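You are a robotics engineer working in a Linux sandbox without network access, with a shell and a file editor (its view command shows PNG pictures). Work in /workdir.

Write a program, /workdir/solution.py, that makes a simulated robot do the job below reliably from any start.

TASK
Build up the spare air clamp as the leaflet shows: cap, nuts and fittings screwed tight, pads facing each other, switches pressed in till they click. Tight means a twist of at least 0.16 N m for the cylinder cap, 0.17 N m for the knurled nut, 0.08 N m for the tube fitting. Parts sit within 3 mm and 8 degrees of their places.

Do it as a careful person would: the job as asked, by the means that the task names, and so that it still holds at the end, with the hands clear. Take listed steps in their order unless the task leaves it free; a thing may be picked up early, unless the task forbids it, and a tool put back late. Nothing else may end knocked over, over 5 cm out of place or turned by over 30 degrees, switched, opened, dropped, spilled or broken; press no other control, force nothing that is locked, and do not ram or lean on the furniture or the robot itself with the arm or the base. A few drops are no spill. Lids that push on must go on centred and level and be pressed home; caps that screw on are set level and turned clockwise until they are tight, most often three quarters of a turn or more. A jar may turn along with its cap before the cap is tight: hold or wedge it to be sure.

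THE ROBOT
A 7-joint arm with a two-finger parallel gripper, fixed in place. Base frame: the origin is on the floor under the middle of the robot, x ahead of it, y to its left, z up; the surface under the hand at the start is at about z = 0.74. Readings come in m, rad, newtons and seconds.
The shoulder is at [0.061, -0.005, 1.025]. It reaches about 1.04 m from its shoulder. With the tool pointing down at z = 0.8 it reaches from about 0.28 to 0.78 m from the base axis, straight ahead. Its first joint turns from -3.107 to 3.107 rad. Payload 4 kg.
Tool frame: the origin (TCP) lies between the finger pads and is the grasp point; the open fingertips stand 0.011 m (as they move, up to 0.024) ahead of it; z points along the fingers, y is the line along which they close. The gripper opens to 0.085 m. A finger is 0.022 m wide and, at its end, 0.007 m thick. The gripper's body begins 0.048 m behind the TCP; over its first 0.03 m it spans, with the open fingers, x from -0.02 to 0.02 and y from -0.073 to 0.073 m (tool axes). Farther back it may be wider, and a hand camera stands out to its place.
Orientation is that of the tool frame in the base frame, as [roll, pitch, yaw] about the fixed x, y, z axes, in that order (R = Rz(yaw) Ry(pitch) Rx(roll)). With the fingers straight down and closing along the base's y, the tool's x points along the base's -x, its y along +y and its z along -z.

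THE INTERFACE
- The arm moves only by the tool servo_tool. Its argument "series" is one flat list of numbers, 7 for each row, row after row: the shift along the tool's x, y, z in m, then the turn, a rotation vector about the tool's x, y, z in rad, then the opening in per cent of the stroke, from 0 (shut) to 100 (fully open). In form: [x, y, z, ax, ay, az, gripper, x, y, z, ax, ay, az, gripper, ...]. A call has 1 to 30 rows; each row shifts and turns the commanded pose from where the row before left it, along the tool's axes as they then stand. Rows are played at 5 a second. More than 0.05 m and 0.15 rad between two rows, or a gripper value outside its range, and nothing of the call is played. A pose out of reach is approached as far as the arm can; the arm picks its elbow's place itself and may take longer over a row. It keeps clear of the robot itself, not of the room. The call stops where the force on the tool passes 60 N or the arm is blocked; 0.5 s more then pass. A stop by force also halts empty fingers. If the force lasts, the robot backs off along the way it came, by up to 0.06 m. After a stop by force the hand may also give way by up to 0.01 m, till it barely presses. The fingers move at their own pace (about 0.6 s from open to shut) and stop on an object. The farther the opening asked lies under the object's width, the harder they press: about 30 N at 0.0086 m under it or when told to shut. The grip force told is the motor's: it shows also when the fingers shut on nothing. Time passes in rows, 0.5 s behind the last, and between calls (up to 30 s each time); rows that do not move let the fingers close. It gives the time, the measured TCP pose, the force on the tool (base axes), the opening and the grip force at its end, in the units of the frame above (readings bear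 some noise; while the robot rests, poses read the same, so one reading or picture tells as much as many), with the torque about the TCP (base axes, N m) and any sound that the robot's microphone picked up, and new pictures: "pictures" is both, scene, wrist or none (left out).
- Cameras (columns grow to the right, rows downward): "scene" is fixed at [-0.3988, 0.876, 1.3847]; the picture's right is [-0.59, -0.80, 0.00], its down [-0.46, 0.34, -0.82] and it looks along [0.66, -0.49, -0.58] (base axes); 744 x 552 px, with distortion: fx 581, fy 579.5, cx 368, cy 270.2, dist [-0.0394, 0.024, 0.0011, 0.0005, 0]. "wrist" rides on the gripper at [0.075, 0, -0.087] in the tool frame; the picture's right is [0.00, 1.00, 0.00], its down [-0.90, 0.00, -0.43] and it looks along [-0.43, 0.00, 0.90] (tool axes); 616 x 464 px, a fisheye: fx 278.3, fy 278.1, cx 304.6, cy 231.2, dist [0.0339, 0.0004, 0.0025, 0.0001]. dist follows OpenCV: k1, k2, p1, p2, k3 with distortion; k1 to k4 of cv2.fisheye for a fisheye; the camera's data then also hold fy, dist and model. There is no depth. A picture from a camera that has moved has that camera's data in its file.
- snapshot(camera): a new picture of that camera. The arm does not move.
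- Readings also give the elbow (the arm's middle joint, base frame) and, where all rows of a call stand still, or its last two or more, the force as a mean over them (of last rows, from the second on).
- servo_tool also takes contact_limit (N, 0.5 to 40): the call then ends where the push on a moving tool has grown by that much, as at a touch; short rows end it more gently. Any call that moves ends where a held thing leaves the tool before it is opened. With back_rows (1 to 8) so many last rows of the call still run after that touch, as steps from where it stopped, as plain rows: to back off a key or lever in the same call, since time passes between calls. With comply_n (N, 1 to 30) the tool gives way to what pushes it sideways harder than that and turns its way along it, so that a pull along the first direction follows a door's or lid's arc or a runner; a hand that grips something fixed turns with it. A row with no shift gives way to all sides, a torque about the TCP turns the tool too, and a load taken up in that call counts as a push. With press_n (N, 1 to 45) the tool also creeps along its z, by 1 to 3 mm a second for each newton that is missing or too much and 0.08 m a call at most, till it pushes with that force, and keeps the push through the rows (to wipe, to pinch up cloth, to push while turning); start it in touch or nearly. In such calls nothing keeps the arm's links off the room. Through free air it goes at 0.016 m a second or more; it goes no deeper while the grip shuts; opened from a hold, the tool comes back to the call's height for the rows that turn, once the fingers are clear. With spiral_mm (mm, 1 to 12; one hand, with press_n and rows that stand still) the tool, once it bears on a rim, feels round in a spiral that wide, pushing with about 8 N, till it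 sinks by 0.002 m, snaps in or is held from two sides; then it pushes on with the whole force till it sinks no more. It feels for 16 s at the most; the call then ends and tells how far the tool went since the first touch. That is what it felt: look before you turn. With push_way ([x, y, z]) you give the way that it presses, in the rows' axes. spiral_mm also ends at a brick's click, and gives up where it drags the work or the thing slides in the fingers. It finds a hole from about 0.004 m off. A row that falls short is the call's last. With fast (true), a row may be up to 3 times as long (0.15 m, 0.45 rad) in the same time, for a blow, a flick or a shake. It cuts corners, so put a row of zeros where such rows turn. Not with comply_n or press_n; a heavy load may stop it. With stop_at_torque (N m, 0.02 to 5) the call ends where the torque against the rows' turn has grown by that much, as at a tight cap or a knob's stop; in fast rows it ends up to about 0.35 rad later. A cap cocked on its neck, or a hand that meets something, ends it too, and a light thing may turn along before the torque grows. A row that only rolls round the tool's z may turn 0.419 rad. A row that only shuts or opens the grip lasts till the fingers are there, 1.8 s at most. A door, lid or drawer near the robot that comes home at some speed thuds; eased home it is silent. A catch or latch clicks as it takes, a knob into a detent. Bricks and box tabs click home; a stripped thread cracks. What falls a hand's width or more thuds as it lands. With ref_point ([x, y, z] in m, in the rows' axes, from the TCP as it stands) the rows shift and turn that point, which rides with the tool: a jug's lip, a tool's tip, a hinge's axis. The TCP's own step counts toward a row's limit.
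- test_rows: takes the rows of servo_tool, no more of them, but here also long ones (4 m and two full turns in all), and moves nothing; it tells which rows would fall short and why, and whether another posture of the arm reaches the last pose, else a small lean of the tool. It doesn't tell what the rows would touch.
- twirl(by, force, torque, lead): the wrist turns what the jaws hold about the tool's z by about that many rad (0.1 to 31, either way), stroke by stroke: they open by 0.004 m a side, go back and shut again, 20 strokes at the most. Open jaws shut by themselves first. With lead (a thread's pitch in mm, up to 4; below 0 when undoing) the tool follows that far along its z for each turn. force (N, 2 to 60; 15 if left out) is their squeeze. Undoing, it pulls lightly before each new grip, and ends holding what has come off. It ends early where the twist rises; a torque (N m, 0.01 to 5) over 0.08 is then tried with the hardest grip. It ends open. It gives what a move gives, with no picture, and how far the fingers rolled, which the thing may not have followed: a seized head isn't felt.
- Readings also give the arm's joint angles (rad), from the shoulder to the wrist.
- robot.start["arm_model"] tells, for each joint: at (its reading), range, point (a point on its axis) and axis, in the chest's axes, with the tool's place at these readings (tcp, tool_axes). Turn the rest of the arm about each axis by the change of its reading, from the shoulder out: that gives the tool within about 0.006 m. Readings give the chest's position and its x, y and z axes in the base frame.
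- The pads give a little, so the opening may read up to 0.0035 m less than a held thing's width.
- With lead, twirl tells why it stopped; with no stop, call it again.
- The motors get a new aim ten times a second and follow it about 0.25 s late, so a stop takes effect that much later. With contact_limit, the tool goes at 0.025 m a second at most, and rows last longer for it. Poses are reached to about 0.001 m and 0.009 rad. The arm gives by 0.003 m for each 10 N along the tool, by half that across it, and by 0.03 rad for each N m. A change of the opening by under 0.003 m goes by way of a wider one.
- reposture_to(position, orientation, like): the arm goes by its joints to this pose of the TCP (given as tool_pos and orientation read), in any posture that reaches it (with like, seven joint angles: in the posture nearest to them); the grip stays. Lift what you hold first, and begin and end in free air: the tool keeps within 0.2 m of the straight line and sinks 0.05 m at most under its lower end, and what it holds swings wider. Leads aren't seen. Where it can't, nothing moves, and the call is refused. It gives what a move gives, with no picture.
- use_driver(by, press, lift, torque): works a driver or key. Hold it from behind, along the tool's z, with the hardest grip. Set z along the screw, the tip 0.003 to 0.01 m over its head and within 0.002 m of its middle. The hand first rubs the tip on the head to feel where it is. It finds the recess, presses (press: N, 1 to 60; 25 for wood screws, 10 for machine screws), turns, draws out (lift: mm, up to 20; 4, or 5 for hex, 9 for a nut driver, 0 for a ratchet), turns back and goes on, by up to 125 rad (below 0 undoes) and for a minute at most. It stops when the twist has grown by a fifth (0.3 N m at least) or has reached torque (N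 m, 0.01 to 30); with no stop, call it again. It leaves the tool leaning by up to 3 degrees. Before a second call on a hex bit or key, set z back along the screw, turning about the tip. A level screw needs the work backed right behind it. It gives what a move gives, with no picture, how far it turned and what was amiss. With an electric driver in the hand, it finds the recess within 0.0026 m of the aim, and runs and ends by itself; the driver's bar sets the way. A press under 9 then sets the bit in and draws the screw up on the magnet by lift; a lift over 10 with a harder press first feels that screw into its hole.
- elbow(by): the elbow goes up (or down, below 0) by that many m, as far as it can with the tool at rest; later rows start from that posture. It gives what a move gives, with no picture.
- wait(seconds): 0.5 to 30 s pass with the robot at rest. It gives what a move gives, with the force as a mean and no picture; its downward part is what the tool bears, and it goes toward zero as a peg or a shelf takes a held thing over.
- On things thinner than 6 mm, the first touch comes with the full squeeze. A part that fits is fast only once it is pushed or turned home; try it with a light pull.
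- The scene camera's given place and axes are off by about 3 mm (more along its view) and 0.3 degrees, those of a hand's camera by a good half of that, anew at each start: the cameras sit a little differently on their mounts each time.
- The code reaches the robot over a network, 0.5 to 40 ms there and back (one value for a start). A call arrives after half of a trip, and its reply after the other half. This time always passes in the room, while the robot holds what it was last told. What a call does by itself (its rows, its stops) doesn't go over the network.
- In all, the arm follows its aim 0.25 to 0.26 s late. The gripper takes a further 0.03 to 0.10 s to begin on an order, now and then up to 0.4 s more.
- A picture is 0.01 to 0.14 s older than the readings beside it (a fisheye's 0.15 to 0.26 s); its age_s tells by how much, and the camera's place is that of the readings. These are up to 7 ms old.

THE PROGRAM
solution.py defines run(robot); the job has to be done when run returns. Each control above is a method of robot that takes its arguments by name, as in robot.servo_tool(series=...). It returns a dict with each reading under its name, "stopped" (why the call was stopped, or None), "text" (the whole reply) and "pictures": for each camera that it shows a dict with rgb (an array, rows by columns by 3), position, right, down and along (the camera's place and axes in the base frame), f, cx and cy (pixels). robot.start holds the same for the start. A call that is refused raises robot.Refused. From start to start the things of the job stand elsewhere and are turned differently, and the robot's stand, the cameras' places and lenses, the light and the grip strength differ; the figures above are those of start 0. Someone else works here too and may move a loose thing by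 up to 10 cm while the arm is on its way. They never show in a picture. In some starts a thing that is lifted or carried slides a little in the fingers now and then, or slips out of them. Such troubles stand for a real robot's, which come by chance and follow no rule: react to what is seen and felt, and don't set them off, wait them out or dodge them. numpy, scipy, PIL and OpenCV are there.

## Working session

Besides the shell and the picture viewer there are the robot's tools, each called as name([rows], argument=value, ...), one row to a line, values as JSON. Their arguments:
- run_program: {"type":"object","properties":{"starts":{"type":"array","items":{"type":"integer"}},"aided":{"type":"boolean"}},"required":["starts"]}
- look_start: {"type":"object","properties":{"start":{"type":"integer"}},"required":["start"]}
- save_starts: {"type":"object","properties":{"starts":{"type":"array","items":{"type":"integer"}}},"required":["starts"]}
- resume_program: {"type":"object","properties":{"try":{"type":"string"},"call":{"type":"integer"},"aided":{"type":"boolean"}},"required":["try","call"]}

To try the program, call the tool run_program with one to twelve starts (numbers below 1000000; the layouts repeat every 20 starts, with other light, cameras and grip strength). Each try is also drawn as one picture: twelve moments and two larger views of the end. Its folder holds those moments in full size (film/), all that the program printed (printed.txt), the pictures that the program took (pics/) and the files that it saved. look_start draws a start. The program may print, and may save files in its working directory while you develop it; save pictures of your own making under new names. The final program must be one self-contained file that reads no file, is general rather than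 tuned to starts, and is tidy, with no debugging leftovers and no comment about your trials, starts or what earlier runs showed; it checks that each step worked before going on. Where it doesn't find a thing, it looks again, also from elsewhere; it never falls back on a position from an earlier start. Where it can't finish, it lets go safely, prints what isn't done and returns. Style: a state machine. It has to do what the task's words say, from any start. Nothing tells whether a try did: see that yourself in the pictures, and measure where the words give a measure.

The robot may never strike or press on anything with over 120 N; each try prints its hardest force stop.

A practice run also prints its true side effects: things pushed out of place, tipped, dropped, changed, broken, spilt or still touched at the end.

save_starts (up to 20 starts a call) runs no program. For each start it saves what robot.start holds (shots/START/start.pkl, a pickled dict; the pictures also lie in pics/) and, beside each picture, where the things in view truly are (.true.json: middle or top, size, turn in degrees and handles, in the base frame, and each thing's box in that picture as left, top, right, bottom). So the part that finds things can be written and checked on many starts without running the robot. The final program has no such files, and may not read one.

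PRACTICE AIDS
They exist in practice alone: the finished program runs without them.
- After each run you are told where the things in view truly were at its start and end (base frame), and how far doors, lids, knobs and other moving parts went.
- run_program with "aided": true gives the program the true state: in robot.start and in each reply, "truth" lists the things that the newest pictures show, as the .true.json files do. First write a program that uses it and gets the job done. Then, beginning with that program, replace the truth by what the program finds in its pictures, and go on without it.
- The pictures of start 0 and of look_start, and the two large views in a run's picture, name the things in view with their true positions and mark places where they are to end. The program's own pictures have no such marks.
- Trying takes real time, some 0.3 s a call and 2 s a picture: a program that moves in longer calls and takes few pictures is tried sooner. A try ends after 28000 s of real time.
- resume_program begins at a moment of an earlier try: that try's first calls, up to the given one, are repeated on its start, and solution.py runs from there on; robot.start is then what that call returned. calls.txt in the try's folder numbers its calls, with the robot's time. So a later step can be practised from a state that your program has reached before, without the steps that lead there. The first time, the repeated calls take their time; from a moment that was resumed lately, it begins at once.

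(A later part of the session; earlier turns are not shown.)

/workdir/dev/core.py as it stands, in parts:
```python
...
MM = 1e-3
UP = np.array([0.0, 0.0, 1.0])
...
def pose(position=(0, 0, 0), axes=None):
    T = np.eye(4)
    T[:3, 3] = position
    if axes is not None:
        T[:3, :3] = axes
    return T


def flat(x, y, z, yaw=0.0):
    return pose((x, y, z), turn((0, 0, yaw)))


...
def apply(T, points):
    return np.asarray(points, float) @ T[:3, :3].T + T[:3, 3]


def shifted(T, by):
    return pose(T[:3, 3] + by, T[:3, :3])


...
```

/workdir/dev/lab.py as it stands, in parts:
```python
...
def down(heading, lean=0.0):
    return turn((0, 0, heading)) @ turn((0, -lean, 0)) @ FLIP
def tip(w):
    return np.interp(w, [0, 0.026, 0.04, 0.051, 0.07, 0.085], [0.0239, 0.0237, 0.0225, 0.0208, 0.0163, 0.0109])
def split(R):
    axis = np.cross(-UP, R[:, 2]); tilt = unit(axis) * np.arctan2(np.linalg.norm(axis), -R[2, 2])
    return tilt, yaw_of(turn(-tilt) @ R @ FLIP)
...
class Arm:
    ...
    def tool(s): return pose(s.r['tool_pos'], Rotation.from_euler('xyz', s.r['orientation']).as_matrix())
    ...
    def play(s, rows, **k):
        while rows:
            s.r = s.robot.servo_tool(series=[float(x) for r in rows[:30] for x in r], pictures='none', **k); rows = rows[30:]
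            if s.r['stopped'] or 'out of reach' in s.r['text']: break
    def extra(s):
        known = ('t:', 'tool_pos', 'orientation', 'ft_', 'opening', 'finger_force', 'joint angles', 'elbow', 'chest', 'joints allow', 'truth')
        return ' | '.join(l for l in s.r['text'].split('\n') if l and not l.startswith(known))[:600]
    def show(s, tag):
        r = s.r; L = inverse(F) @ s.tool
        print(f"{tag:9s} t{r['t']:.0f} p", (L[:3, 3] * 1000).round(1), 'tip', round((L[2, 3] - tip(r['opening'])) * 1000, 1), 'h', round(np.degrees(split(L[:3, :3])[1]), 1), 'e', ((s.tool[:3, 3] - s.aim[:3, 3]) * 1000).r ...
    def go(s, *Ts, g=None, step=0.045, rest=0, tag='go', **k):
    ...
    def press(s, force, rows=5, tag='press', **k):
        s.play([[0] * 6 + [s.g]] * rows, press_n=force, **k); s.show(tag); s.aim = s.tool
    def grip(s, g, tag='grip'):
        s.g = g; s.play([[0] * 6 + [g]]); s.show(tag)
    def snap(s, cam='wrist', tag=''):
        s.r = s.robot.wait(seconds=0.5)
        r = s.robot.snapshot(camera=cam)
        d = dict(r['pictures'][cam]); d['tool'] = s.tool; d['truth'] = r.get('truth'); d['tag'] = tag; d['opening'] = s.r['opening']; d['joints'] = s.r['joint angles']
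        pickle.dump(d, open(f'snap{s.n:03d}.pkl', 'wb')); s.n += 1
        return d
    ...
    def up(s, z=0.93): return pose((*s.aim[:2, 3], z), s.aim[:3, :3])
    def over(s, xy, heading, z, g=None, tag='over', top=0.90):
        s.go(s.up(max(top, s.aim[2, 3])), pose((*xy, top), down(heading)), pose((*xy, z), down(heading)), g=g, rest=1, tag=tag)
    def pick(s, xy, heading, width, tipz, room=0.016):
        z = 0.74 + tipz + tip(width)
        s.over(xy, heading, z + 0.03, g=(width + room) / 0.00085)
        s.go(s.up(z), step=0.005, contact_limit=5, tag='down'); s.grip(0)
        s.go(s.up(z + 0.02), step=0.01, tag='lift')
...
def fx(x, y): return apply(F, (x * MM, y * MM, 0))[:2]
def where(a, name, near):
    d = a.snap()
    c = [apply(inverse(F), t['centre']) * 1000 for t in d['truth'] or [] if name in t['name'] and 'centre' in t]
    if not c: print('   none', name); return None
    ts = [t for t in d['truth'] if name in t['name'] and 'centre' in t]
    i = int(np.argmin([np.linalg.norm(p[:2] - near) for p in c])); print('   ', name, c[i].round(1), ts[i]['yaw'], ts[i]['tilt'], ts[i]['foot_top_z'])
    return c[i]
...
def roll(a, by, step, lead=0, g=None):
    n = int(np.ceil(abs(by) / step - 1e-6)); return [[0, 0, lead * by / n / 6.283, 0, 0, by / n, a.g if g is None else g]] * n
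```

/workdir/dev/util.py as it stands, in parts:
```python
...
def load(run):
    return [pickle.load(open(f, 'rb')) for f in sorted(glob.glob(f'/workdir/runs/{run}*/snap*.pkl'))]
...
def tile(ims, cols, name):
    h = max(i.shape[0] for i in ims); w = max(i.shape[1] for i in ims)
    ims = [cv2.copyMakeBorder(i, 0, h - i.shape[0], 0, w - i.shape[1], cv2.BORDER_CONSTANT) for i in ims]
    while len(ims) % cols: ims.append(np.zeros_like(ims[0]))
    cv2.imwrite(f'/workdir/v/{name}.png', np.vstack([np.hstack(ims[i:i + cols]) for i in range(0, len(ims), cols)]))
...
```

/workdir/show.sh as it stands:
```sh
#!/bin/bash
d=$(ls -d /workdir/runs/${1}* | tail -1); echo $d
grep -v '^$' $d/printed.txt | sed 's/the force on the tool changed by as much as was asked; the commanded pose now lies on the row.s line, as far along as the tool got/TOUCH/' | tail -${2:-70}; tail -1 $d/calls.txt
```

```bash
cd /workdir; ./show.sh 014 90
```

```text
/workdir/runs/014_start19
creep     t236 p [ -0.4  39.8 133.1] tip 109.4 h -90.5 e [-0.6 -0.3 -0.1] [ 0. -0. -0.] F [0.3, -0.2, -0.5] [0.01, -0.04, -0.01] o 0.0261 38.2 
    jaw [  0.3  64.4 100. ] 89.0 1 [0.812, 0.867]
insert    t239 p [ -0.1  37.4 129. ] tip 105.3 h -90.5 e [ 0.  -0.3 -0. ] [ 0. -0.  0.] F [-0.4, -0.7, -0.3] [0.02, 0.01, 0.02] o 0.0261 37.8 stopped in row 7: TOUCH
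    jaw [ 0.3 61.4 96. ] 89.0 1 [0.808, 0.863]
grip      t241 p [  1.   37.9 128.9] tip 106.3 h -90.5 e [ 1.1  0.2 -0.1] [0. 2. 0.] F [-0.5, 0.2, 0.0] [0.01, -0.03, 0.0] o 0.0385 0.1 mean force: [-0.13, 0.02, -0.42]
go        t242 p [  0.6  35.9 159.2] tip 136.6 h -90.5 e [ 0.7 -1.8 -0.8] [0. 2. 0.] F [-0.1, 0.7, -0.9] [0.03, 0.02, 0.0] o 0.0385 0.0 
    jaw [ 0.3 61.4 75. ] 91.0 0 [0.788, 0.842]
over      t247 p [-107.5   68.7   91. ] tip 68.9 h -7.8 e [-2.5 -1.7  1.3] [ 2. -0.  5.] F [0.3, -0.1, 0.3] [0.02, 0.0, 0.03] o 0.0424 0.0 
down      t248 p [-105.2   69.3   59.9] tip 37.8 h -7.9 e [-0.2 -1.1  0.2] [ 2. -0.  4.] F [0.0, -0.8, -0.2] [0.01, 0.04, -0.03] o 0.0424 0.0 
grip      t249 p [-104.9   69.    60.2] tip 36.5 h -7.8 e [ 0.1 -1.4  0.5] [ 4. -0.  5.] F [0.5, 0.0, -0.3] [-0.02, -0.03, -0.01] o 0.0261 38.1 mean force: [0.46, 0.29, 0.12]
lift      t250 p [-105.2   68.9   78.9] tip 55.2 h -7.8 e [-0.2 -1.5 -0.8] [ 2. -0.  5.] F [0.3, 0.1, -1.1] [-0.02, 0.0, -0.04] o 0.0261 37.8 
over      t259 p [  1.  -40.4 141.6] tip 117.8 h 90.4 e [ 1.  -1.2 -0.1] [ 2. -2.  7.] F [-0.6, 0.5, -1.2] [0.03, -0.02, -0.01] o 0.0108 37.6 
creep     t260 p [  1.3 -40.3 137.3] tip 113.5 h 90.5 e [ 1.3 -1.1 -0.4] [2. 0. 9.] F [-0.9, -0.6, -1.1] [0.0, 0.02, 0.0] o 0.0108 37.9 
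    jaw [ 24.1 -43.7  99. ] 1.0 48 [0.806, 0.873]
insert    t266 p [-23.1 -58.6 130.4] tip 106.6 h 90.5 e [ 1.  -1.2 -0. ] [2. 0. 9.] F [0.8, 0.2, 0.5] [-0.01, 0.0, -0.01] o 0.0108 37.5 stopped in row 22: TOUCH
    jaw [  0.1 -61.6  92. ] 1.0 48 [0.799, 0.865]
grip      t268 p [-22.9 -58.6 130.3] tip 107.6 h 90.5 e [ 1.2 -1.2 -0.1] [ 2. -2.  9.] F [0.3, -0.4, 0.1] [-0.02, 0.02, -0.02] o 0.0378 0.1 mean force: [-0.19, -0.07, 0.11]
go        t269 p [-24.9 -57.5 159.9] tip 137.2 h 90.5 e [-0.8 -0.1 -0.1] [ 2. -2.  9.] F [-0.2, 0.2, 0.0] [0.01, 0.01, 0.0] o 0.0378 0.1 
over      t273 p [  -3.5 -275.6   55.7] tip 33.2 h -179.7 e [ 3.9  1.  -2. ] [2. 0. 7.] F [-0.4, -0.5, -0.2] [0.02, 0.03, 0.01] o 0.04 0.0 
down      t275 p [  -5.  -276.6   27.8] tip 5.3 h -179.8 e [2.4 0.  0.1] [2. 0. 6.] F [-1.0, -1.0, 0.1] [0.01, -0.01, 0.01] o 0.04 0.1 
grip      t276 p [  -5.  -276.6   27.6] tip 3.9 h -179.8 e [ 2.4  0.  -0.1] [ 2. -2.  6.] F [0.1, -0.1, 0.0] [0.01, 0.01, -0.01] o 0.0236 38.0 mean force: [0.17, 0.11, 0.15]
lift      t277 p [  -4.8 -276.1   47.1] tip 23.4 h -179.8 e [ 2.6  0.5 -0.6] [ 2. -2.  6.] F [-0.4, 0.2, -0.2] [0.01, 0.0, 0.03] o 0.0236 38.1 
over      t283 p [ -0.   78.  107.5] tip 83.8 h -54.9 e [-0.   0.  -0.2] [1. 2. 3.] F [-0.7, -0.8, 0.0] [0.0, 0.01, 0.0] o 0.0236 37.0 
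creep     t285 p [  0.7  77.3 103.3] tip 79.6 h -54.9 e [ 0.7 -0.7 -0.4] [1. 2. 3.] F [-0.3, -0.4, -0.3] [0.04, 0.03, -0.01] o 0.0236 38.0 
    nut [ 2.4 75.4 83. ] -40.0 1 [0.816, 0.83]
insert    t289 p [-1.2 79.8 89.5] tip 65.8 h -54.9 e [ 1.1 -0.8 -0. ] [-2.  3.  3.] F [0.7, -0.9, 1.3] [-0.08, 0.02, 0.01] o 0.0236 37.9 stopped in row 12: TOUCH
    nut [ 0.4 77.4 69. ] -40.0 0 [0.802, 0.816]
press     t291 p [-1.2 79.8 89.5] tip 65.8 h -54.9 e [ 1.1 -0.8 -0. ] [-4.  2.  3.] F [1.0, -1.7, 2.5] [-0.09, 0.06, -0.01] o 0.0236 38.0 mean force: [0.83, -2.79, 3.32]
turn      t292 p [-0.3 80.1 89.3] tip 65.6 h -77.8 e [ 0.9  0.3 -0.2] [   1.   -2. -399.] F [2.0, -0.7, 2.3] [-0.02, 0.08, 0.05] o 0.0236 37.8 
turn      t294 p [ 0.7 80.3 89.3] tip 65.6 h -100.7 e [ 1.9  0.5 -0.2] [   3.   -3. -799.] F [4.0, -1.8, 3.7] [-0.06, 0.14, -0.01] o 0.0236 38.1 
turn      t295 p [ 1.8 79.8 89.3] tip 65.6 h -123.6 e [ 3.   0.  -0.2] [    5.    -5. -1199.] F [4.7, -2.7, 3.7] [0.07, -0.02, 0.01] o 0.0236 38.1 
    nut [ 0.4 77.4 69. ] -109.0 0 [0.802, 0.816]
stroke    t301 p [ 2.4 80.9 86.8] tip 63.1 h -123.9 e [ 3.6  1.1 -2.7] [   10.    -5. -1204.] F [6.7, 2.5, -0.3] [0.04, -0.07, 0.05] o 0.0237 38.0 
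stroke    t306 p [ 2.3 80.7 86.2] tip 62.5 h -124.0 e [ 3.5  0.9 -3.3] [    6.    -8. -1206.] F [8.2, 2.3, -0.8] [0.08, -0.17, -0.02] o 0.0237 37.8 
stroke    t312 p [ 2.  80.3 86.6] tip 62.9 h -124.0 e [ 3.2  0.5 -2.9] [    5.    -8. -1206.] F [5.5, 1.8, 1.2] [0.06, -0.09, 0.03] o 0.0232 37.4 
stroke    t317 p [ 2.7 81.  86.3] tip 62.6 h -124.0 e [ 3.9  1.2 -3.2] [    7.    -4. -1206.] F [8.6, 3.4, -0.7] [0.06, -0.09, 0.06] o 0.0238 37.7 
stroke    t322 p [ 2.3 80.7 85.8] tip 62.1 h -123.9 e [ 3.5  0.9 -3.7] [    5.    -8. -1203.] F [6.9, 2.1, -0.2] [0.11, -0.16, 0.05] o 0.0239 37.8 
stroke    t327 p [ 1.9 80.6 86.3] tip 62.6 h -123.9 e [ 3.1  0.8 -3.2] [    8.    -6. -1204.] F [5.8, 2.3, 0.7] [0.11, -0.09, 0.02] o 0.0234 38.1 
    nut [ 0.4 77.4 68. ] -164.0 0 [0.801, 0.815]
stroke    t334 p [ 1.8 80.1 87. ] tip 63.3 h -124.0 e [ 3.   0.3 -2.5] [   12.    -4. -1206.] F [7.0, 1.0, 0.6] [0.04, -0.01, -0.01] o 0.0234 37.7 
stroke    t339 p [ 2.3 80.8 86.3] tip 62.6 h -124.2 e [ 3.5  1.  -3.2] [    7.    -4. -1208.] F [7.0, 2.2, 0.4] [0.12, -0.15, 0.07] o 0.0242 37.7 
stroke    t344 p [ 2.6 81.2 87. ] tip 63.3 h -124.2 e [ 3.8  1.4 -2.5] [   11.    -8. -1208.] F [8.5, 2.8, -0.1] [0.07, -0.17, 0.0] o 0.0236 38.4 
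stroke    t349 p [ 2.3 80.8 86.9] tip 63.2 h -124.2 e [ 3.5  1.  -2.6] [    8.    -5. -1208.] F [7.7, 2.4, 0.3] [0.07, -0.13, 0.03] o 0.0231 37.7 
stroke    t354 p [ 2.3 80.7 86.3] tip 62.6 h -124.0 e [ 3.5  0.9 -3.2] [    8.    -5. -1206.] F [7.2, 1.4, -0.8] [0.16, -0.03, 0.06] o 0.0239 37.9 
stroke    t359 p [ 1.9 80.5 86. ] tip 62.3 h -123.9 e [ 3.1  0.7 -3.5] [    9.    -8. -1204.] F [5.0, -0.2, 1.2] [0.01, 0.03, 0.05] o 0.0235 38.0 
    nut [ 0.4 77.4 66. ] 140.0 0 [0.799, 0.813]
stroke    t366 p [ 2.1 80.7 86.1] tip 62.4 h -123.9 e [ 3.3  0.9 -3.4] [    8.    -6. -1204.] F [7.5, 2.3, 1.1] [0.22, -0.06, -0.02] o 0.0231 38.2 
stroke    t371 p [ 2.2 80.8 86.3] tip 62.6 h -123.8 e [ 3.4  1.  -3.2] [   10.    -4. -1202.] F [7.1, 2.3, -0.6] [0.06, -0.08, 0.04] o 0.024 37.5 
stroke    t376 p [ 1.9 80.5 86.3] tip 62.6 h -123.8 e [ 3.1  0.7 -3.2] [    5.    -5. -1201.] F [8.3, 3.1, 0.8] [0.16, -0.08, 0.07] o 0.024 37.9 
stroke    t381 p [ 1.9 80.2 86.7] tip 63.0 h -123.8 e [ 3.1  0.4 -2.8] [    8.    -5. -1202.] F [6.7, 1.9, 0.3] [0.09, -0.06, -0.03] o 0.023 38.0 
stroke    t387 p [ 2.  80.8 85.8] tip 62.1 h -123.8 e [ 3.2  1.  -3.7] [    8.    -8. -1202.] F [6.9, 0.7, 0.2] [0.11, -0.16, 0.03] o 0.0236 37.3 
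stroke    t392 p [ 2.2 80.8 86.3] tip 62.6 h -123.8 e [ 3.4  1.  -3.2] [    8.    -8. -1202.] F [7.6, 2.9, -0.6] [0.06, -0.07, 0.03] o 0.0243 37.7 
    nut [ 0.4 77.4 65. ] 85.0 0 [0.798, 0.812]
stroke    t399 p [ 2.1 80.8 86.1] tip 62.4 h -123.9 e [ 3.3  1.  -3.4] [   10.    -5. -1203.] F [10.3, 6.6, 0.9] [0.14, -0.11, 0.02] o 0.0236 37.4 
stroke    t404 p [ 1.8 80.  86.4] tip 62.7 h -124.2 e [ 3.   0.2 -3.1] [    2.    -5. -1208.] F [6.6, -0.6, -0.5] [0.09, -0.09, 0.06] o 0.0236 37.5 
stroke    t409 p [ 2.2 80.6 86.6] tip 62.9 h -124.0 e [ 3.4  0.8 -2.9] [    8.    -5. -1206.] F [6.8, 2.4, 0.0] [0.09, -0.09, 0.02] o 0.0238 38.0 
stroke    t414 p [ 2.4 80.8 86.2] tip 62.5 h -124.2 e [ 3.6  1.  -3.3] [   10.    -8. -1208.] F [8.3, 5.1, -0.2] [0.1, -0.12, 0.02] o 0.0236 37.8 
stroke    t420 p [ 2.2 80.5 85.8] tip 62.1 h -123.9 e [ 3.4  0.7 -3.7] [    7.    -3. -1204.] F [7.6, 3.1, 0.6] [0.08, -0.08, 0.03] o 0.0233 38.5 
stroke    t425 p [ 2.3 80.5 85.9] tip 62.2 h -123.9 e [ 3.5  0.7 -3.6] [   10.    -2. -1203.] F [8.1, 3.0, 0.4] [0.05, -0.15, 0.01] o 0.0241 37.9 
    nut [ 0.4 77.4 64. ] 29.0 0 [0.797, 0.811]
stroke    t431 p [ 2.6 81.  86.2] tip 62.5 h -124.2 e [ 3.8  1.2 -3.3] [   10.    -3. -1208.] F [7.9, 1.3, 0.7] [0.09, -0.15, 0.0] o 0.0236 37.3 
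stroke    t436 p [ 2.2 80.4 86. ] tip 62.3 h -123.8 e [ 3.4  0.6 -3.5] [   10.    -3. -1201.] F [7.6, 2.8, -0.5] [0.11, -0.23, 0.05] o 0.0231 37.8 
stroke    t442 p [ 2.1 80.5 87. ] tip 63.3 h -124.2 e [ 3.3  0.7 -2.5] [    7.    -4. -1208.] F [7.8, 1.1, 0.2] [0.1, -0.09, 0.05] o 0.024 38.0 
stroke    t447 p [ 1.9 79.9 86.4] tip 62.7 h -123.8 e [ 3.1  0.1 -3.1] [    5.    -3. -1202.] F [8.6, 0.3, 0.0] [0.14, -0.09, -0.02] o 0.024 37.8 
stroke    t452 p [ 2.3 80.9 86.4] tip 62.7 h -123.8 e [ 3.5  1.1 -3.1] [    8.    -5. -1202.] F [8.5, 3.7, 0.5] [0.1, -0.09, 0.02] o 0.0231 37.7 
stroke    t458 p [ 2.1 80.5 86.3] tip 62.6 h -124.2 e [ 3.3  0.7 -3.2] [   10.    -3. -1208.] F [7.3, 1.4, 0.3] [0.13, -0.08, 0.01] o 0.0236 38.0 
    nut [ 0.4 77.4 63. ] -27.0 0 [0.796, 0.81]
stroke    t464 p [-1.1 81.6 86.7] tip 63.0 h -71.8 e [ 0.1  1.8 -2.8] [   6.   -0. -295.] F [1.7, 1.8, -0.1] [0.0, -0.04, -0.02] o 0.0241 38.1 stopped in row 3: the torque grew by the amount asked; the commanded pose is now the measured one
    nut [ 0.4 77.4 63. ] -45.0 0 [0.796, 0.81]
239 465.0 s snapshot
```

```bash
cd /workdir
cat > dev/e6.py <<'E'
def put(a, name, xy, depth, limit=6):
    a.go(shifted(a.aim, -UP * 0.004), step=0.001, tag='creep')
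    c = where(a, name, xy)
    off = np.r_[(np.array(xy) - c[:2]) * MM, 0] if c is not None else np.zeros(3)
    a.go(shifted(a.aim, off), shifted(a.aim, off - UP * depth), step=0.002, contact_limit=limit, tag='insert'); where(a, name, xy)
def crank(a, xy, h, z, opened, n, step):
    a.grip(opened); a.go(pose((*fx(*xy), z), down(h)), rest=1); a.grip(0)
    for k in range(n):
        a.play(roll(a, step, 1) + [[0] * 6 + [0]] * 2); t = [a.r['ft_torque'][2]]; e = a.extra()
        t += [a.robot.wait(seconds=0.5)['ft_torque'][2] for _ in range(2)]
        print('   crank', k, round(np.degrees(split(a.tool[:3, :3])[1]), 1), t, a.r['opening'], e)
    a.aim = pose((*fx(*xy), z), down(h - n * step))
def run(robot):
    a = Arm(robot); H = -np.pi; a.g = 0
    crank(a, (0, 78), np.radians(-50), 0.74 + 0.060 + tip(0.024), 37, 14, 0.1); where(a, 'nut', (0, 78))
    a.grip(37); a.go(a.up(0.93))
    P = flat(0.468, 0.084, 0.74, np.radians(88))
    a.pick(apply(P, (0.0035, 0, 0))[:2], np.radians(88), 0.040, 0.022); a.snap(tag='pad held')
    a.over(fx(0, 30.9), np.radians(-90 + 1), 0.74 + 0.112 + 0.022 + tip(0.04), top=0.92)
    put(a, 'pad', (0, 34), 0.05, 10)
    a.grip(60); a.go(a.up(0.92)); where(a, 'pad', (0, 34))
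    a.pick((0.370, 0.197), H, 0.009, 0.027, room=0.012); a.go(a.up(0.86)); a.snap(tag='switch held'); where(a, 'switch', (-160, -90))
    a.over(fx(38.8, -19), H, 0.74 + 0.050 + 0.024 + tip(0.009), top=0.92)
    put(a, 'switch', (38.8, -19), 0.02, 6)
    for k in range(3):
        a.go(a.up(max(a.aim[2, 3] - 0.006, 0.74 + 0.049 + tip(0.009))), step=0.001, contact_limit=8 + 4 * k, tag='deeper')
    where(a, 'switch', (38.8, -19))
    a.grip(20); a.go(a.up(0.87)); a.grip(0); where(a, 'switch', (38.8, -19))
    a.go(a.up(0.74 + 0.049 + tip(0)), step=0.003, contact_limit=3, tag='touch')
    for f in (5, 10, 15, 20): a.press(f, rows=5)
    a.go(a.up(0.92)); where(a, 'switch', (38.8, -19))
    a.pick((0.313, 0.280), H, 0.0165, 0.012); a.snap(tag='fitting held')
    a.over(fx(-62.2, 32), H + 0.6, 0.74 + 0.040 + 0.012 + tip(0.0165), top=0.92)
    put(a, 'fitting', (-62.2, 32), 0.015, 5)
    a.press(4, rows=5)
    for k in range(3):
        a.play(roll(a, 0.4, 0.14), press_n=4); a.show('turn')
    where(a, 'fitting', (-62.2, 32))
    z = a.tool[2, 3]; a.aim = a.tool
    a.grip(28); a.go(pose((*fx(-62.2, 32), z), down(H + 0.7)))
    for k in range(30):
        a.play([[0] * 6 + [0]] + roll(a, 1.4, 0.2, g=0), stop_at_torque=0.07); a.show('stroke')
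        if a.r['stopped']: a.aim = a.tool; break
        a.play([[0] * 6 + [28]] + roll(a, -1.4, 0.41, g=28))
    where(a, 'fitting', (-62.2, 32))
    crank(a, (-62.2, 32), H + 0.7, z, 28, 14, 0.1); where(a, 'fitting', (-62.2, 32))
    a.grip(28); a.go(a.up(0.92)); a.snap()
    print('\n' * 3000)
E
cat dev/core.py dev/lab.py dev/e6.py > solution.py
```

```text
(no output)
```

resume_program(try="014_start19", call=239, aided=true)

```text
start 19: the program ran to its end; ended at 669 s after 175 calls; force stops 0; side effects: none; picture: runs/015_start19/film.png
truly, at the start (base frame, m): brass piston middle [0.499, 0.544, 0.765], turned -160.0 degrees; piston spring middle [0.413, 0.204, 0.747], turned -83.0 degrees; clamp jaw middle [0.552, 0.461, 0.767], turned -115.0 degrees; grip pad middle [0.468, 0.084, 0.759], turned -92.0 degrees; clamp jaw middle [0.402, 0.361, 0.767], turned 172.0 degrees; grip pad middle [0.378, 0.004, 0.759], turned -155.0 degrees; cylinder cap middle [0.518, 0.138, 0.747], turned 82.0 degrees; knurled nut middle [0.523, 0.011, 0.747], turned -166.0 degrees; tube fitting middle [0.627, 0.085, 0.755], turned 80.0 degrees; reed switch middle [0.37, 0.197, 0.759], turned -90.0 degrees; knurled nut middle [0.607, 0.151, 0.747], turned -50.0 degrees; tube fitting middle [0.313, 0.28, 0.755], turned -99.0 degrees; reed switch middle [0.37, 0.157, 0.759], turned -90.0 degrees; red plug middle [0.518, -0.101, 0.746], turned -90.0 degrees; red lead middle [0.411, -0.123, 0.743]; leaflet middle [0.776, 0.274, 0.873], turned -88.0 degrees
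truly, at the end (base frame, m): brass piston middle [0.53, 0.288, 0.791], turned -161.0 degrees; clamp jaw middle [0.53, 0.349, 0.815], turned 93.0 degrees; grip pad middle [0.531, 0.322, 0.829], turned 91.0 degrees; clamp jaw middle [0.453, 0.119, 0.757], turned -71.0 degrees; grip pad middle [0.378, 0.004, 0.759], turned -155.0 degrees; cylinder cap middle [0.53, 0.287, 0.795], turned 82.0 degrees; knurled nut middle [0.53, 0.365, 0.803], turned -74.0 degrees; tube fitting middle [0.627, 0.085, 0.755], turned 80.0 degrees; reed switch middle [0.569, 0.268, 0.783], turned -90.0 degrees; knurled nut middle [0.607, 0.151, 0.747], turned -50.0 degrees; tube fitting middle [0.468, 0.319, 0.781], turned 129.0 degrees; reed switch middle [0.37, 0.157, 0.759], turned -90.0 degrees; leaflet middle [0.776, 0.274, 0.873], turned -88.0 degrees
```

```bash
cd /workdir; ./show.sh 015 130
```

```text
/workdir/runs/015_start19
grip      t468 p [-1.2 81.6 84.3] tip 61.1 h -71.6 e [0.  0.1 0. ] [ 0. -1. -0.] F [0.3, -0.2, 0.2] [0.02, -0.01, 0.0] o 0.0315 0.1 mean force: [0.06, -0.33, -0.09]
go        t469 p [-0.8 78.8 84.9] tip 61.7 h -50.0 e [-0.8  0.8  1.2] [3. 0. 2.] F [0.2, 1.3, 0.4] [0.01, 0.01, 0.01] o 0.0315 0.1 
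grip      t470 p [-0.7 78.8 85.1] tip 61.4 h -50.1 e [-0.7  0.8  1.4] [ 4. -1.  0.] F [-0.5, 0.5, 1.0] [-0.04, -0.02, 0.04] o 0.0236 37.7 mean force: [0.14, 0.09, 0.09]
   crank 0 -55.3 [0.03, 0.03, 0.03] 0.0236 mean force: [-1.76, -1.12, 2.58]
   crank 1 -61.3 [0.04, 0.03, -0.06] 0.0236 mean force: [-0.37, 0.12, 2.21]
   crank 2 -67.0 [0.1, -0.01, 0.03] 0.0231 mean force: [0.39, 0.45, 2.42]
   crank 3 -72.6 [0.08, 0.03, 0.08] 0.0231 mean force: [0.51, 0.11, 2.75]
   crank 4 -78.3 [0.31, 0.14, 0.02] 0.0231 mean force: [2.61, 2.14, 1.95]
   crank 5 -83.5 [0.31, 0.24, -0.01] 0.0231 mean force: [2.33, 2.13, 2.7]
   crank 6 -89.1 [0.27, 0.09, 0.2] 0.0237 mean force: [3.47, 1.89, 2.79]
   crank 7 -95.3 [0.4, 0.29, 0.15] 0.0237 mean force: [3.26, 1.59, 2.92]
   crank 8 -101.0 [0.15, 0.19, 0.08] 0.0239 mean force: [2.02, -0.75, 1.73]
   crank 9 -106.6 [0.2, 0.13, 0.02] 0.0239 mean force: [4.28, 0.23, 0.07]
   crank 10 -112.8 [0.05, -0.13, -0.06] 0.0234 mean force: [3.92, -0.23, 0.35]
   crank 11 -118.2 [0.16, 0.17, 0.21] 0.0233 mean force: [4.19, -0.98, -0.14]
   crank 12 -123.6 [0.29, 0.16, 0.22] 0.0236 mean force: [3.52, -0.21, 0.03]
   crank 13 -129.4 [0.32, 0.27, 0.11] 0.024 mean force: [3.18, -1.71, 1.42]
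    nut [ 0.4 77.4 63. ] -74.0 0 [0.796, 0.81]
grip      t517 p [-0.2 78.  83.1] tip 59.9 h -130.3 e [-0.2  0.  -0.6] [-0. -5.  0.] F [-0.6, 0.1, 1.0] [-0.02, 0.0, -0.01] o 0.0316 0.1 mean force: [0.63, -0.33, 0.24]
go        t518 p [ -0.2  80.1 190.7] tip 167.5 h -130.3 e [-0.2  2.1  0.7] [-0. -5.  0.] F [-0.5, -0.1, 0.5] [0.04, 0.0, 0.01] o 0.0316 0.0 
over      t524 p [ -61.5 -201.2   72.2] tip 52.5 h 88.0 e [ 0.7 -1.2 -2.3] [ 2. -4.  2.] F [0.2, 0.0, -0.4] [0.02, 0.01, 0.03] o 0.0555 0.0 
down      t526 p [ -61.2 -200.4   44.5] tip 24.8 h 88.0 e [ 1.  -0.4  0. ] [ 2. -4.  2.] F [-0.7, -0.1, 0.4] [-0.01, -0.01, -0.04] o 0.0555 0.1 
grip      t527 p [ -61.2 -200.5   44.6] tip 22.1 h 88.0 e [ 1.  -0.5  0.1] [ 2. -4.  2.] F [-0.2, -0.4, 1.2] [0.0, -0.02, 0.0] o 0.0402 38.1 mean force: [-0.09, -0.54, 0.09]
lift      t528 p [ -61.8 -200.3   64.6] tip 42.1 h 88.0 e [ 0.4 -0.3  0.1] [ 2. -2.  2.] F [0.6, 0.1, 0.2] [-0.01, -0.03, 0.02] o 0.0402 38.2 
over      t535 p [ -1.  32. 157.] tip 134.5 h -88.9 e [-1.   1.1  0.5] [ 4. -1.  5.] F [-0.2, -0.3, 0.2] [-0.02, 0.0, 0.02] o 0.0402 38.1 
creep     t537 p [ -0.5  31.3 152.7] tip 130.2 h -88.9 e [-0.5  0.4  0.2] [ 2. -1.  5.] F [0.6, -0.9, -0.3] [0.0, 0.01, 0.0] o 0.0402 38.5 
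    pad [ -0.7  34.4 126. ] 92.0 0 [0.847, 0.885]
insert    t543 p [  1.3  31.1 114.5] tip 92.0 h -88.9 e [ 0.5  0.6 -0. ] [ 4. -1.  5.] F [0.3, 0.0, 1.1] [0.04, -0.01, 0.03] o 0.0402 37.7 stopped in row 25: TOUCH
    pad [ 1.3 34.4 89. ] 92.0 0 [0.81, 0.848]
grip      t545 p [  0.9  30.9 114.4] tip 93.5 h -88.9 e [ 0.1  0.4 -0.1] [ 4. -2.  5.] F [0.1, -0.5, -0.7] [0.0, -0.01, 0.0] o 0.0506 0.2 mean force: [0.32, 0.31, -0.15]
go        t546 p [  0.9  30.7 180.1] tip 159.2 h -88.9 e [0.1 0.2 0.1] [ 5. -3.  5.] F [1.1, 0.7, -0.9] [0.0, 0.03, 0.05] o 0.0506 0.1 
    pad [ 1.3 34.4 89. ] 91.0 0 [0.81, 0.848]
over      t551 p [-161.1  -90.9   80.4] tip 56.7 h -179.7 e [-1.1 -0.7 -0.4] [2. 2. 7.] F [-0.4, 1.3, 0.9] [-0.01, 0.0, 0.0] o 0.0207 0.0 
down      t553 p [-160.   -91.    50.2] tip 26.5 h -179.6 e [ 0.  -0.8 -0.6] [4. 2. 9.] F [-0.2, 0.2, -0.3] [0.03, -0.01, 0.01] o 0.0207 0.1 
grip      t554 p [-159.9  -91.2   50.3] tip 26.5 h -179.7 e [ 0.1 -1.  -0.5] [4. 2. 7.] F [0.5, 0.0, 0.4] [0.01, -0.01, 0.02] o 0.0092 37.9 mean force: [0.0, 0.11, -0.14]
lift      t555 p [-159.2  -90.9   70.4] tip 46.6 h -179.6 e [ 0.8 -0.7 -0.4] [4. 0. 9.] F [-0.7, -0.7, -0.3] [0.0, 0.05, -0.01] o 0.0092 37.7 
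go        t556 p [-160.9  -90.5  119.1] tip 95.3 h -179.7 e [-0.9 -0.3 -0.9] [4. 0. 7.] F [0.2, -0.4, -0.4] [-0.02, 0.01, -0.01] o 0.0092 37.4 
    switch [-161.   -90.2   88. ] -90.0 2 [0.811, 0.845]
over      t561 p [ 37.6 -19.3  97.5] tip 73.7 h -179.7 e [-1.2 -0.3 -0.3] [2. 2. 7.] F [-0.1, 0.8, -0.5] [0.0, -0.01, -0.05] o 0.0092 38.1 
creep     t562 p [ 38.5 -18.3  92.4] tip 68.6 h -179.6 e [-0.3  0.7 -1.4] [4. 2. 9.] F [0.3, 0.0, 1.0] [0.01, 0.0, -0.01] o 0.0092 38.2 
    switch [ 38.2 -17.7  62. ] -90.0 2 [0.786, 0.819]
insert    t566 p [ 39.6 -19.8  74.2] tip 50.4 h -179.7 e [0.1 0.5 0.4] [-0. -0.  7.] F [0.6, -1.4, 1.3] [-0.06, -0.02, 0.02] o 0.0092 37.5 
    switch [ 39.2 -19.7  43. ] -90.0 2 [0.767, 0.8]
deeper    t568 p [ 39.3 -19.5  73.4] tip 49.6 h -179.7 e [-0.2  0.8  0.6] [-0. -0.  7.] F [2.4, -2.8, 3.3] [-0.13, -0.01, -0.03] o 0.0087 38.2 heard: snap
deeper    t569 p [ 39.4 -19.6  73.1] tip 49.3 h -179.7 e [-0.1  0.7  0.3] [-2. -0.  7.] F [1.7, -1.8, 2.5] [-0.16, 0.01, -0.01] o 0.0087 37.3 mean force: [1.65, -2.5, 2.48]
deeper    t569 p [ 39.4 -19.5  73.1] tip 49.3 h -179.7 e [-0.1  0.8  0.3] [-2. -0.  7.] F [0.7, -3.0, 2.4] [-0.15, -0.03, -0.04] o 0.0087 38.0 mean force: [0.89, -2.57, 2.32]
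    switch [ 39.2 -19.7  43. ] -90.0 0 [0.766, 0.799]
grip      t571 p [ 39.2 -18.8  72.1] tip 48.3 h -179.7 e [-0.3  1.5 -0.7] [-1. -0.  7.] F [0.6, -0.1, -0.5] [0.0, 0.03, -0.02] o 0.0168 0.1 mean force: [0.25, -0.69, 0.81]
go        t572 p [ 40.  -18.4 130. ] tip 106.2 h -179.7 e [0.5 1.9 0. ] [-1. -0.  7.] F [1.0, 0.4, 0.5] [-0.03, 0.01, -0.01] o 0.0168 0.0 
grip      t573 p [ 39.9 -18.2 130.1] tip 106.2 h -179.7 e [0.4 2.1 0.1] [-1. -0.  7.] F [-0.2, 0.2, 0.2] [-0.02, -0.02, -0.04] o 0.0 30.6 mean force: [-0.13, -0.03, -0.27]
    switch [ 39.2 -19.7  43. ] -90.0 0 [0.766, 0.799]
touch     t579 p [ 39.4 -20.   82.9] tip 59.0 h -179.7 e [-0.1  0.3 -0. ] [-1. -0.  7.] F [0.3, -0.2, 0.9] [-0.01, 0.01, 0.02] o 0.0 27.9 stopped in row 18: TOUCH
press     t580 p [ 39.4 -19.9  82.8] tip 58.9 h -179.7 e [-0.1  0.4 -0.1] [-1. -2.  7.] F [-1.3, -0.8, 5.0] [0.02, 0.0, 0.01] o 0.0 28.2 mean force: [-1.0, -0.6, 4.38]
press     t582 p [ 39.5 -19.8  82.7] tip 58.8 h -179.7 e [ 0.1  0.1 -0.1] [ 1. -2.  0.] F [-1.1, -0.9, 9.3] [-0.01, 0.11, 0.02] o 0.0 27.2 mean force: [-2.26, -1.23, 9.29]
press     t583 p [ 39.6 -19.7  82.6] tip 58.7 h -179.7 e [ 0.1  0.1 -0.1] [0. 0. 0.] F [-3.1, -2.4, 14.3] [-0.04, 0.09, 0.01] o 0.0 27.3 mean force: [-3.3, -2.09, 14.05]
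press     t585 p [ 39.5 -19.7  82.5] tip 58.6 h -179.7 e [-0.1  0.  -0.1] [ 1. -3.  0.] F [-2.9, -2.8, 21.8] [-0.02, 0.07, -0.03] o 0.0 28.3 mean force: [-3.35, -2.29, 19.36]
go        t586 p [ 38.2 -19.9 167.7] tip 143.8 h -179.7 e [ -1.3  -0.2 -12.3] [-0.  2.  0.] F [-0.3, -0.4, 0.1] [0.0, 0.01, 0.04] o 0.0 30.9 
    switch [ 39.2 -19.7  43. ] -90.0 0 [0.766, 0.799]
over      t590 p [-217.3   -6.7   55.4] tip 32.3 h 179.8 e [ -0.5   0.4 -10.4] [-4.  5. -2.] F [0.0, -0.4, -0.7] [0.0, -0.02, -0.02] o 0.0329 0.0 
down      t592 p [-218.2   -7.    25.6] tip 2.5 h 179.7 e [ -1.4   0.1 -10.2] [-4.  5. -3.] F [0.0, -0.8, 0.1] [-0.01, 0.03, -0.01] o 0.0329 0.0 
grip      t593 p [-218.3   -6.8   25.6] tip 1.8 h 179.8 e [ -1.5   0.3 -10.2] [-4.  5. -2.] F [-0.2, 0.5, 0.0] [0.02, 0.03, 0.03] o 0.0169 37.6 mean force: [0.19, 0.25, 0.08]
lift      t594 p [-217.3   -6.5   45.5] tip 21.7 h 179.7 e [ -0.5   0.6 -10.3] [-2.  5. -3.] F [-0.4, 0.3, 0.1] [0.01, 0.01, -0.03] o 0.0169 37.8 
over      t598 p [-62.4  34.8  64.5] tip 40.7 h -146.0 e [ -0.2   2.8 -11.3] [-2.  4. -5.] F [-0.4, -0.2, -1.7] [0.02, 0.0, 0.04] o 0.0169 37.0 
creep     t599 p [-62.5  32.8  60.4] tip 36.6 h -146.0 e [ -0.3   0.8 -11.4] [-2.  4. -5.] F [0.1, -0.5, -0.7] [-0.01, 0.02, 0.01] o 0.0169 38.2 
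    fitting [-61.7  33.5  50. ] -65.0 0 [0.775, 0.805]
insert    t602 p [-63.2  30.9  54.4] tip 30.6 h -146.0 e [-0.6  0.5 -0. ] [-2.  4. -5.] F [0.9, 0.6, 1.3] [0.01, 0.0, -0.02] o 0.0169 38.0 stopped in row 7: TOUCH
    fitting [-62.7  31.5  44. ] -65.0 0 [0.769, 0.799]
press     t605 p [-63.2  30.9  54.3] tip 30.5 h -146.0 e [-0.6  0.5 -0.1] [-2.  4. -5.] F [-1.3, 0.1, 3.5] [-0.01, -0.01, 0.01] o 0.0169 38.0 mean force: [-0.31, -0.87, 3.69]
turn      t606 p [-62.7  31.7  54.3] tip 30.5 h -168.6 e [0.5 0.8 0. ] [   3.   -3. -394.] F [1.8, 2.0, 4.4] [-0.04, -0.02, 0.01] o 0.0169 37.9 
turn      t607 p [-63.1  32.4  54.1] tip 30.3 h 168.4 e [ 0.1  1.5 -0.2] [   3.   -0. -796.] F [0.8, 1.0, 2.9] [0.01, -0.08, 0.05] o 0.0169 37.8 
turn      t609 p [-62.8  31.9  54.2] tip 30.4 h 145.4 e [ 0.4  1.  -0.1] [   -4.    -2. -1197.] F [0.3, 2.3, 3.8] [0.06, -0.06, -0.02] o 0.0169 37.7 
    fitting [-61.7  31.5  44. ] -133.0 0 [0.769, 0.799]
grip      t611 p [-62.8  31.9  54.1] tip 30.4 h 145.3 e [ 0.   0.  -0.1] [-0. -0. -2.] F [0.2, 0.0, -0.5] [0.0, -0.02, 0.0] o 0.024 0.1 mean force: [0.05, 0.0, 0.24]
go        t614 p [-61.7  30.5  53.8] tip 30.1 h -140.1 e [ 0.5 -1.5 -0.4] [-0. -0. -2.] F [0.4, 0.3, 3.8] [0.0, -0.03, 0.0] o 0.024 0.2 
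stroke    t615 p [-62.1  31.6  54.2] tip 30.4 h -150.5 e [ 0.1 -0.4  0. ] [   0.    0. -183.] F [1.4, 0.5, 0.9] [0.03, 0.01, 0.01] o 0.0168 37.9 stopped in row 4: the torque grew by the amount asked; the commanded pose is now the measured one
    fitting [-61.7  31.5  41. ] -150.0 0 [0.766, 0.796]
grip      t618 p [-62.   31.5  54.5] tip 30.8 h -150.5 e [ 0.1 -0.1  0.3] [0. 0. 0.] F [0.2, 0.2, 1.4] [-0.02, 0.0, 0.01] o 0.0237 0.1 mean force: [0.35, 0.41, -0.31]
go        t619 p [-62.2  31.8  54.7] tip 31.0 h -139.9 e [-0.  -0.2  0.5] [ 3. -1.  2.] F [0.4, -0.5, 0.4] [-0.03, -0.01, 0.0] o 0.0237 0.0 
grip      t620 p [-62.   31.5  54.6] tip 30.8 h -140.0 e [ 0.2 -0.5  0.4] [ 1. -2. -0.] F [0.7, 0.0, 0.4] [-0.03, -0.06, -0.01] o 0.0169 38.0 mean force: [0.14, -0.81, 0.23]
   crank 0 -145.7 [-0.01, 0.01, -0.04] 0.0169 mean force: [-0.06, -0.05, 0.32]
   crank 1 -151.2 [-0.01, 0.0, 0.02] 0.0169 mean force: [-0.48, -0.52, 2.07]
   crank 2 -157.1 [-0.01, 0.04, 0.01] 0.0169 mean force: [0.71, -1.61, 3.06]
   crank 3 -162.8 [0.01, 0.01, 0.02] 0.0169 mean force: [0.73, -1.34, 2.97]
   crank 4 -168.6 [0.01, 0.02, 0.01] 0.0169 mean force: [1.42, -2.13, 0.95]
   crank 5 -174.1 [0.0, 0.0, -0.03] 0.0169 mean force: [-0.74, -2.43, 0.79]
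   crank 6 180.0 [0.01, -0.01, 0.01] 0.0169 mean force: [0.82, -3.1, 0.1]
   crank 7 174.2 [0.05, 0.02, 0.0] 0.0169 mean force: [1.29, -2.37, 0.25]
   crank 8 168.4 [0.0, 0.04, 0.01] 0.0169 mean force: [1.26, -2.7, 0.22]
   crank 9 162.6 [0.01, 0.01, 0.0] 0.0169 mean force: [0.75, -0.56, 0.24]
   crank 10 157.0 [-0.01, 0.04, 0.0] 0.0169 mean force: [-0.2, 0.19, -0.06]
   crank 11 151.2 [0.01, -0.04, 0.01] 0.0169 mean force: [-0.16, -0.23, -0.03]
   crank 12 145.7 [0.04, -0.01, 0.02] 0.0169 mean force: [-0.05, 0.2, 0.2]
   crank 13 140.0 [0.03, 0.01, -0.02] 0.0169 mean force: [-0.16, 0.16, -0.06]
    fitting [-61.7  31.5  41. ] 129.0 0 [0.766, 0.796]
grip      t667 p [-62.   32.   54.4] tip 30.7 h 139.9 e [0.2 0.  0.2] [-1.  4.  2.] F [0.6, 0.9, -1.0] [0.01, -0.03, -0.03] o 0.0242 0.0 mean force: [-0.08, -0.05, -0.01]
go        t668 p [-60.9  31.8 181.3] tip 157.6 h 139.8 e [ 1.3 -0.2  1.3] [ 3. -2.  0.] F [0.5, 0.9, -1.3] [-0.01, 0.04, 0.01] o 0.0242 0.0 
414 669.2 s snapshot
```

View /workdir/runs/015_start19/film.png

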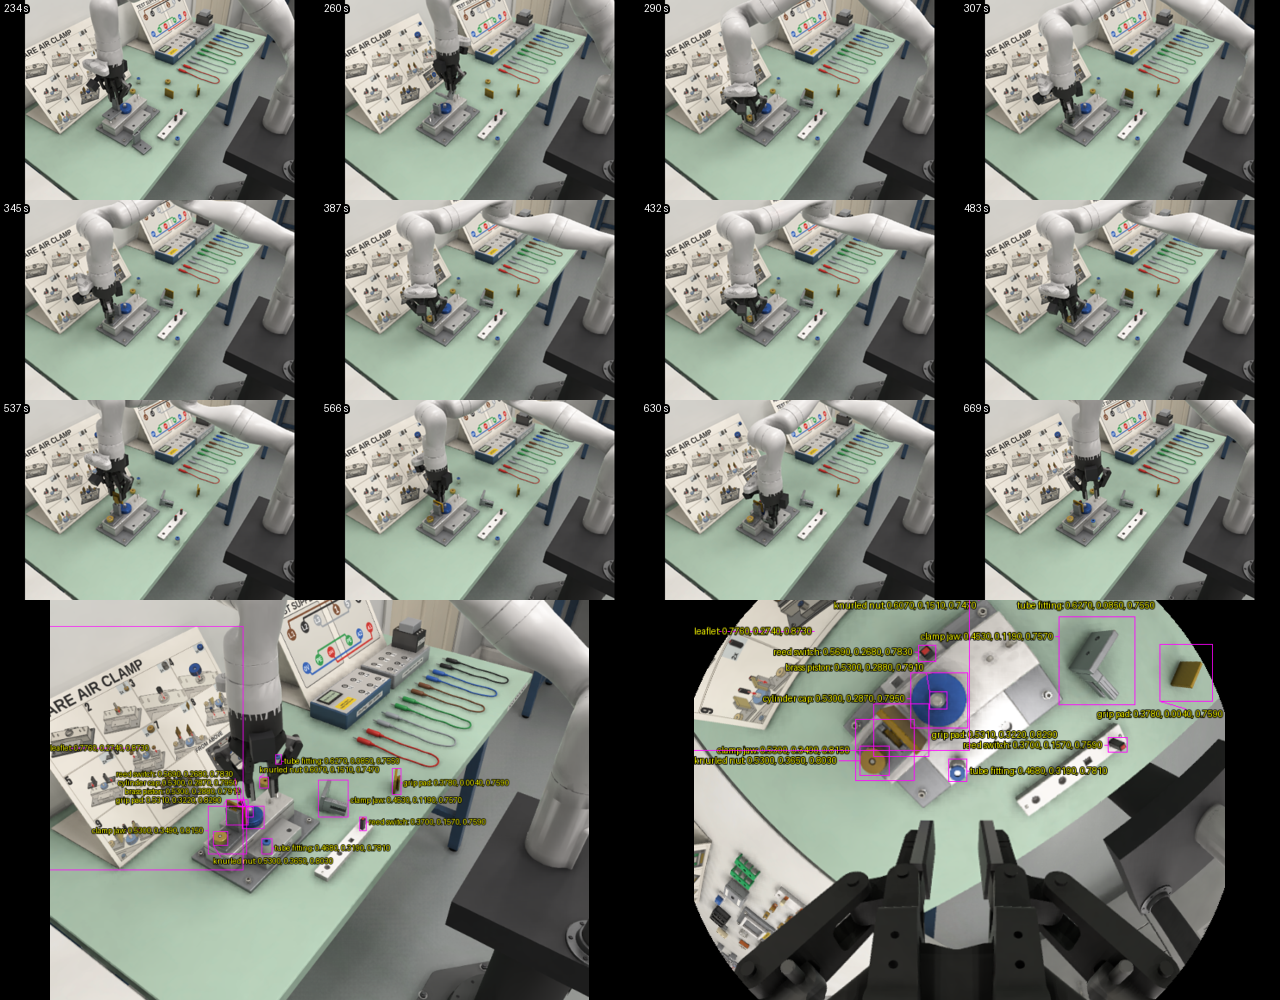

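```bash
cd /workdir
cd dev; python3 - <<'E'
from util import *
ims=[]
for run in ('010','013','014','015'):
    for s in load(run):
        if s['tag']: print(run,s['tag'],end='; '); 
        if s['tag'] in ('spring held','spring hover','spring in','cap held','cap hover','cap on','jaw held','jaw hover','nut held','nut hover','pad held','switch held','fitting held','piston in') and not (run=='013' and s['tag']=='nut held'):
            im=s['rgb'][110:350,185:425,::-1]; ims.append(cv2.resize(im,None,fx=1.5,fy=1.5,interpolation=cv2.INTER_CUBIC))
tile(ims[:15],5,'a')
E
```

```text
010 piston in; 010 spring held; 010 spring hover; 010 spring on; 010 spring in; 010 cap held; 010 cap hover; 010 cap on; 013 jaw held; 013 jaw hover; 013 jaw on; 013 jaw held; 013 jaw hover; 013 jaw on; 013 nut held; 013 nut hover; 014 nut held; 015 pad held; 015 switch held; 015 fitting held; 
```

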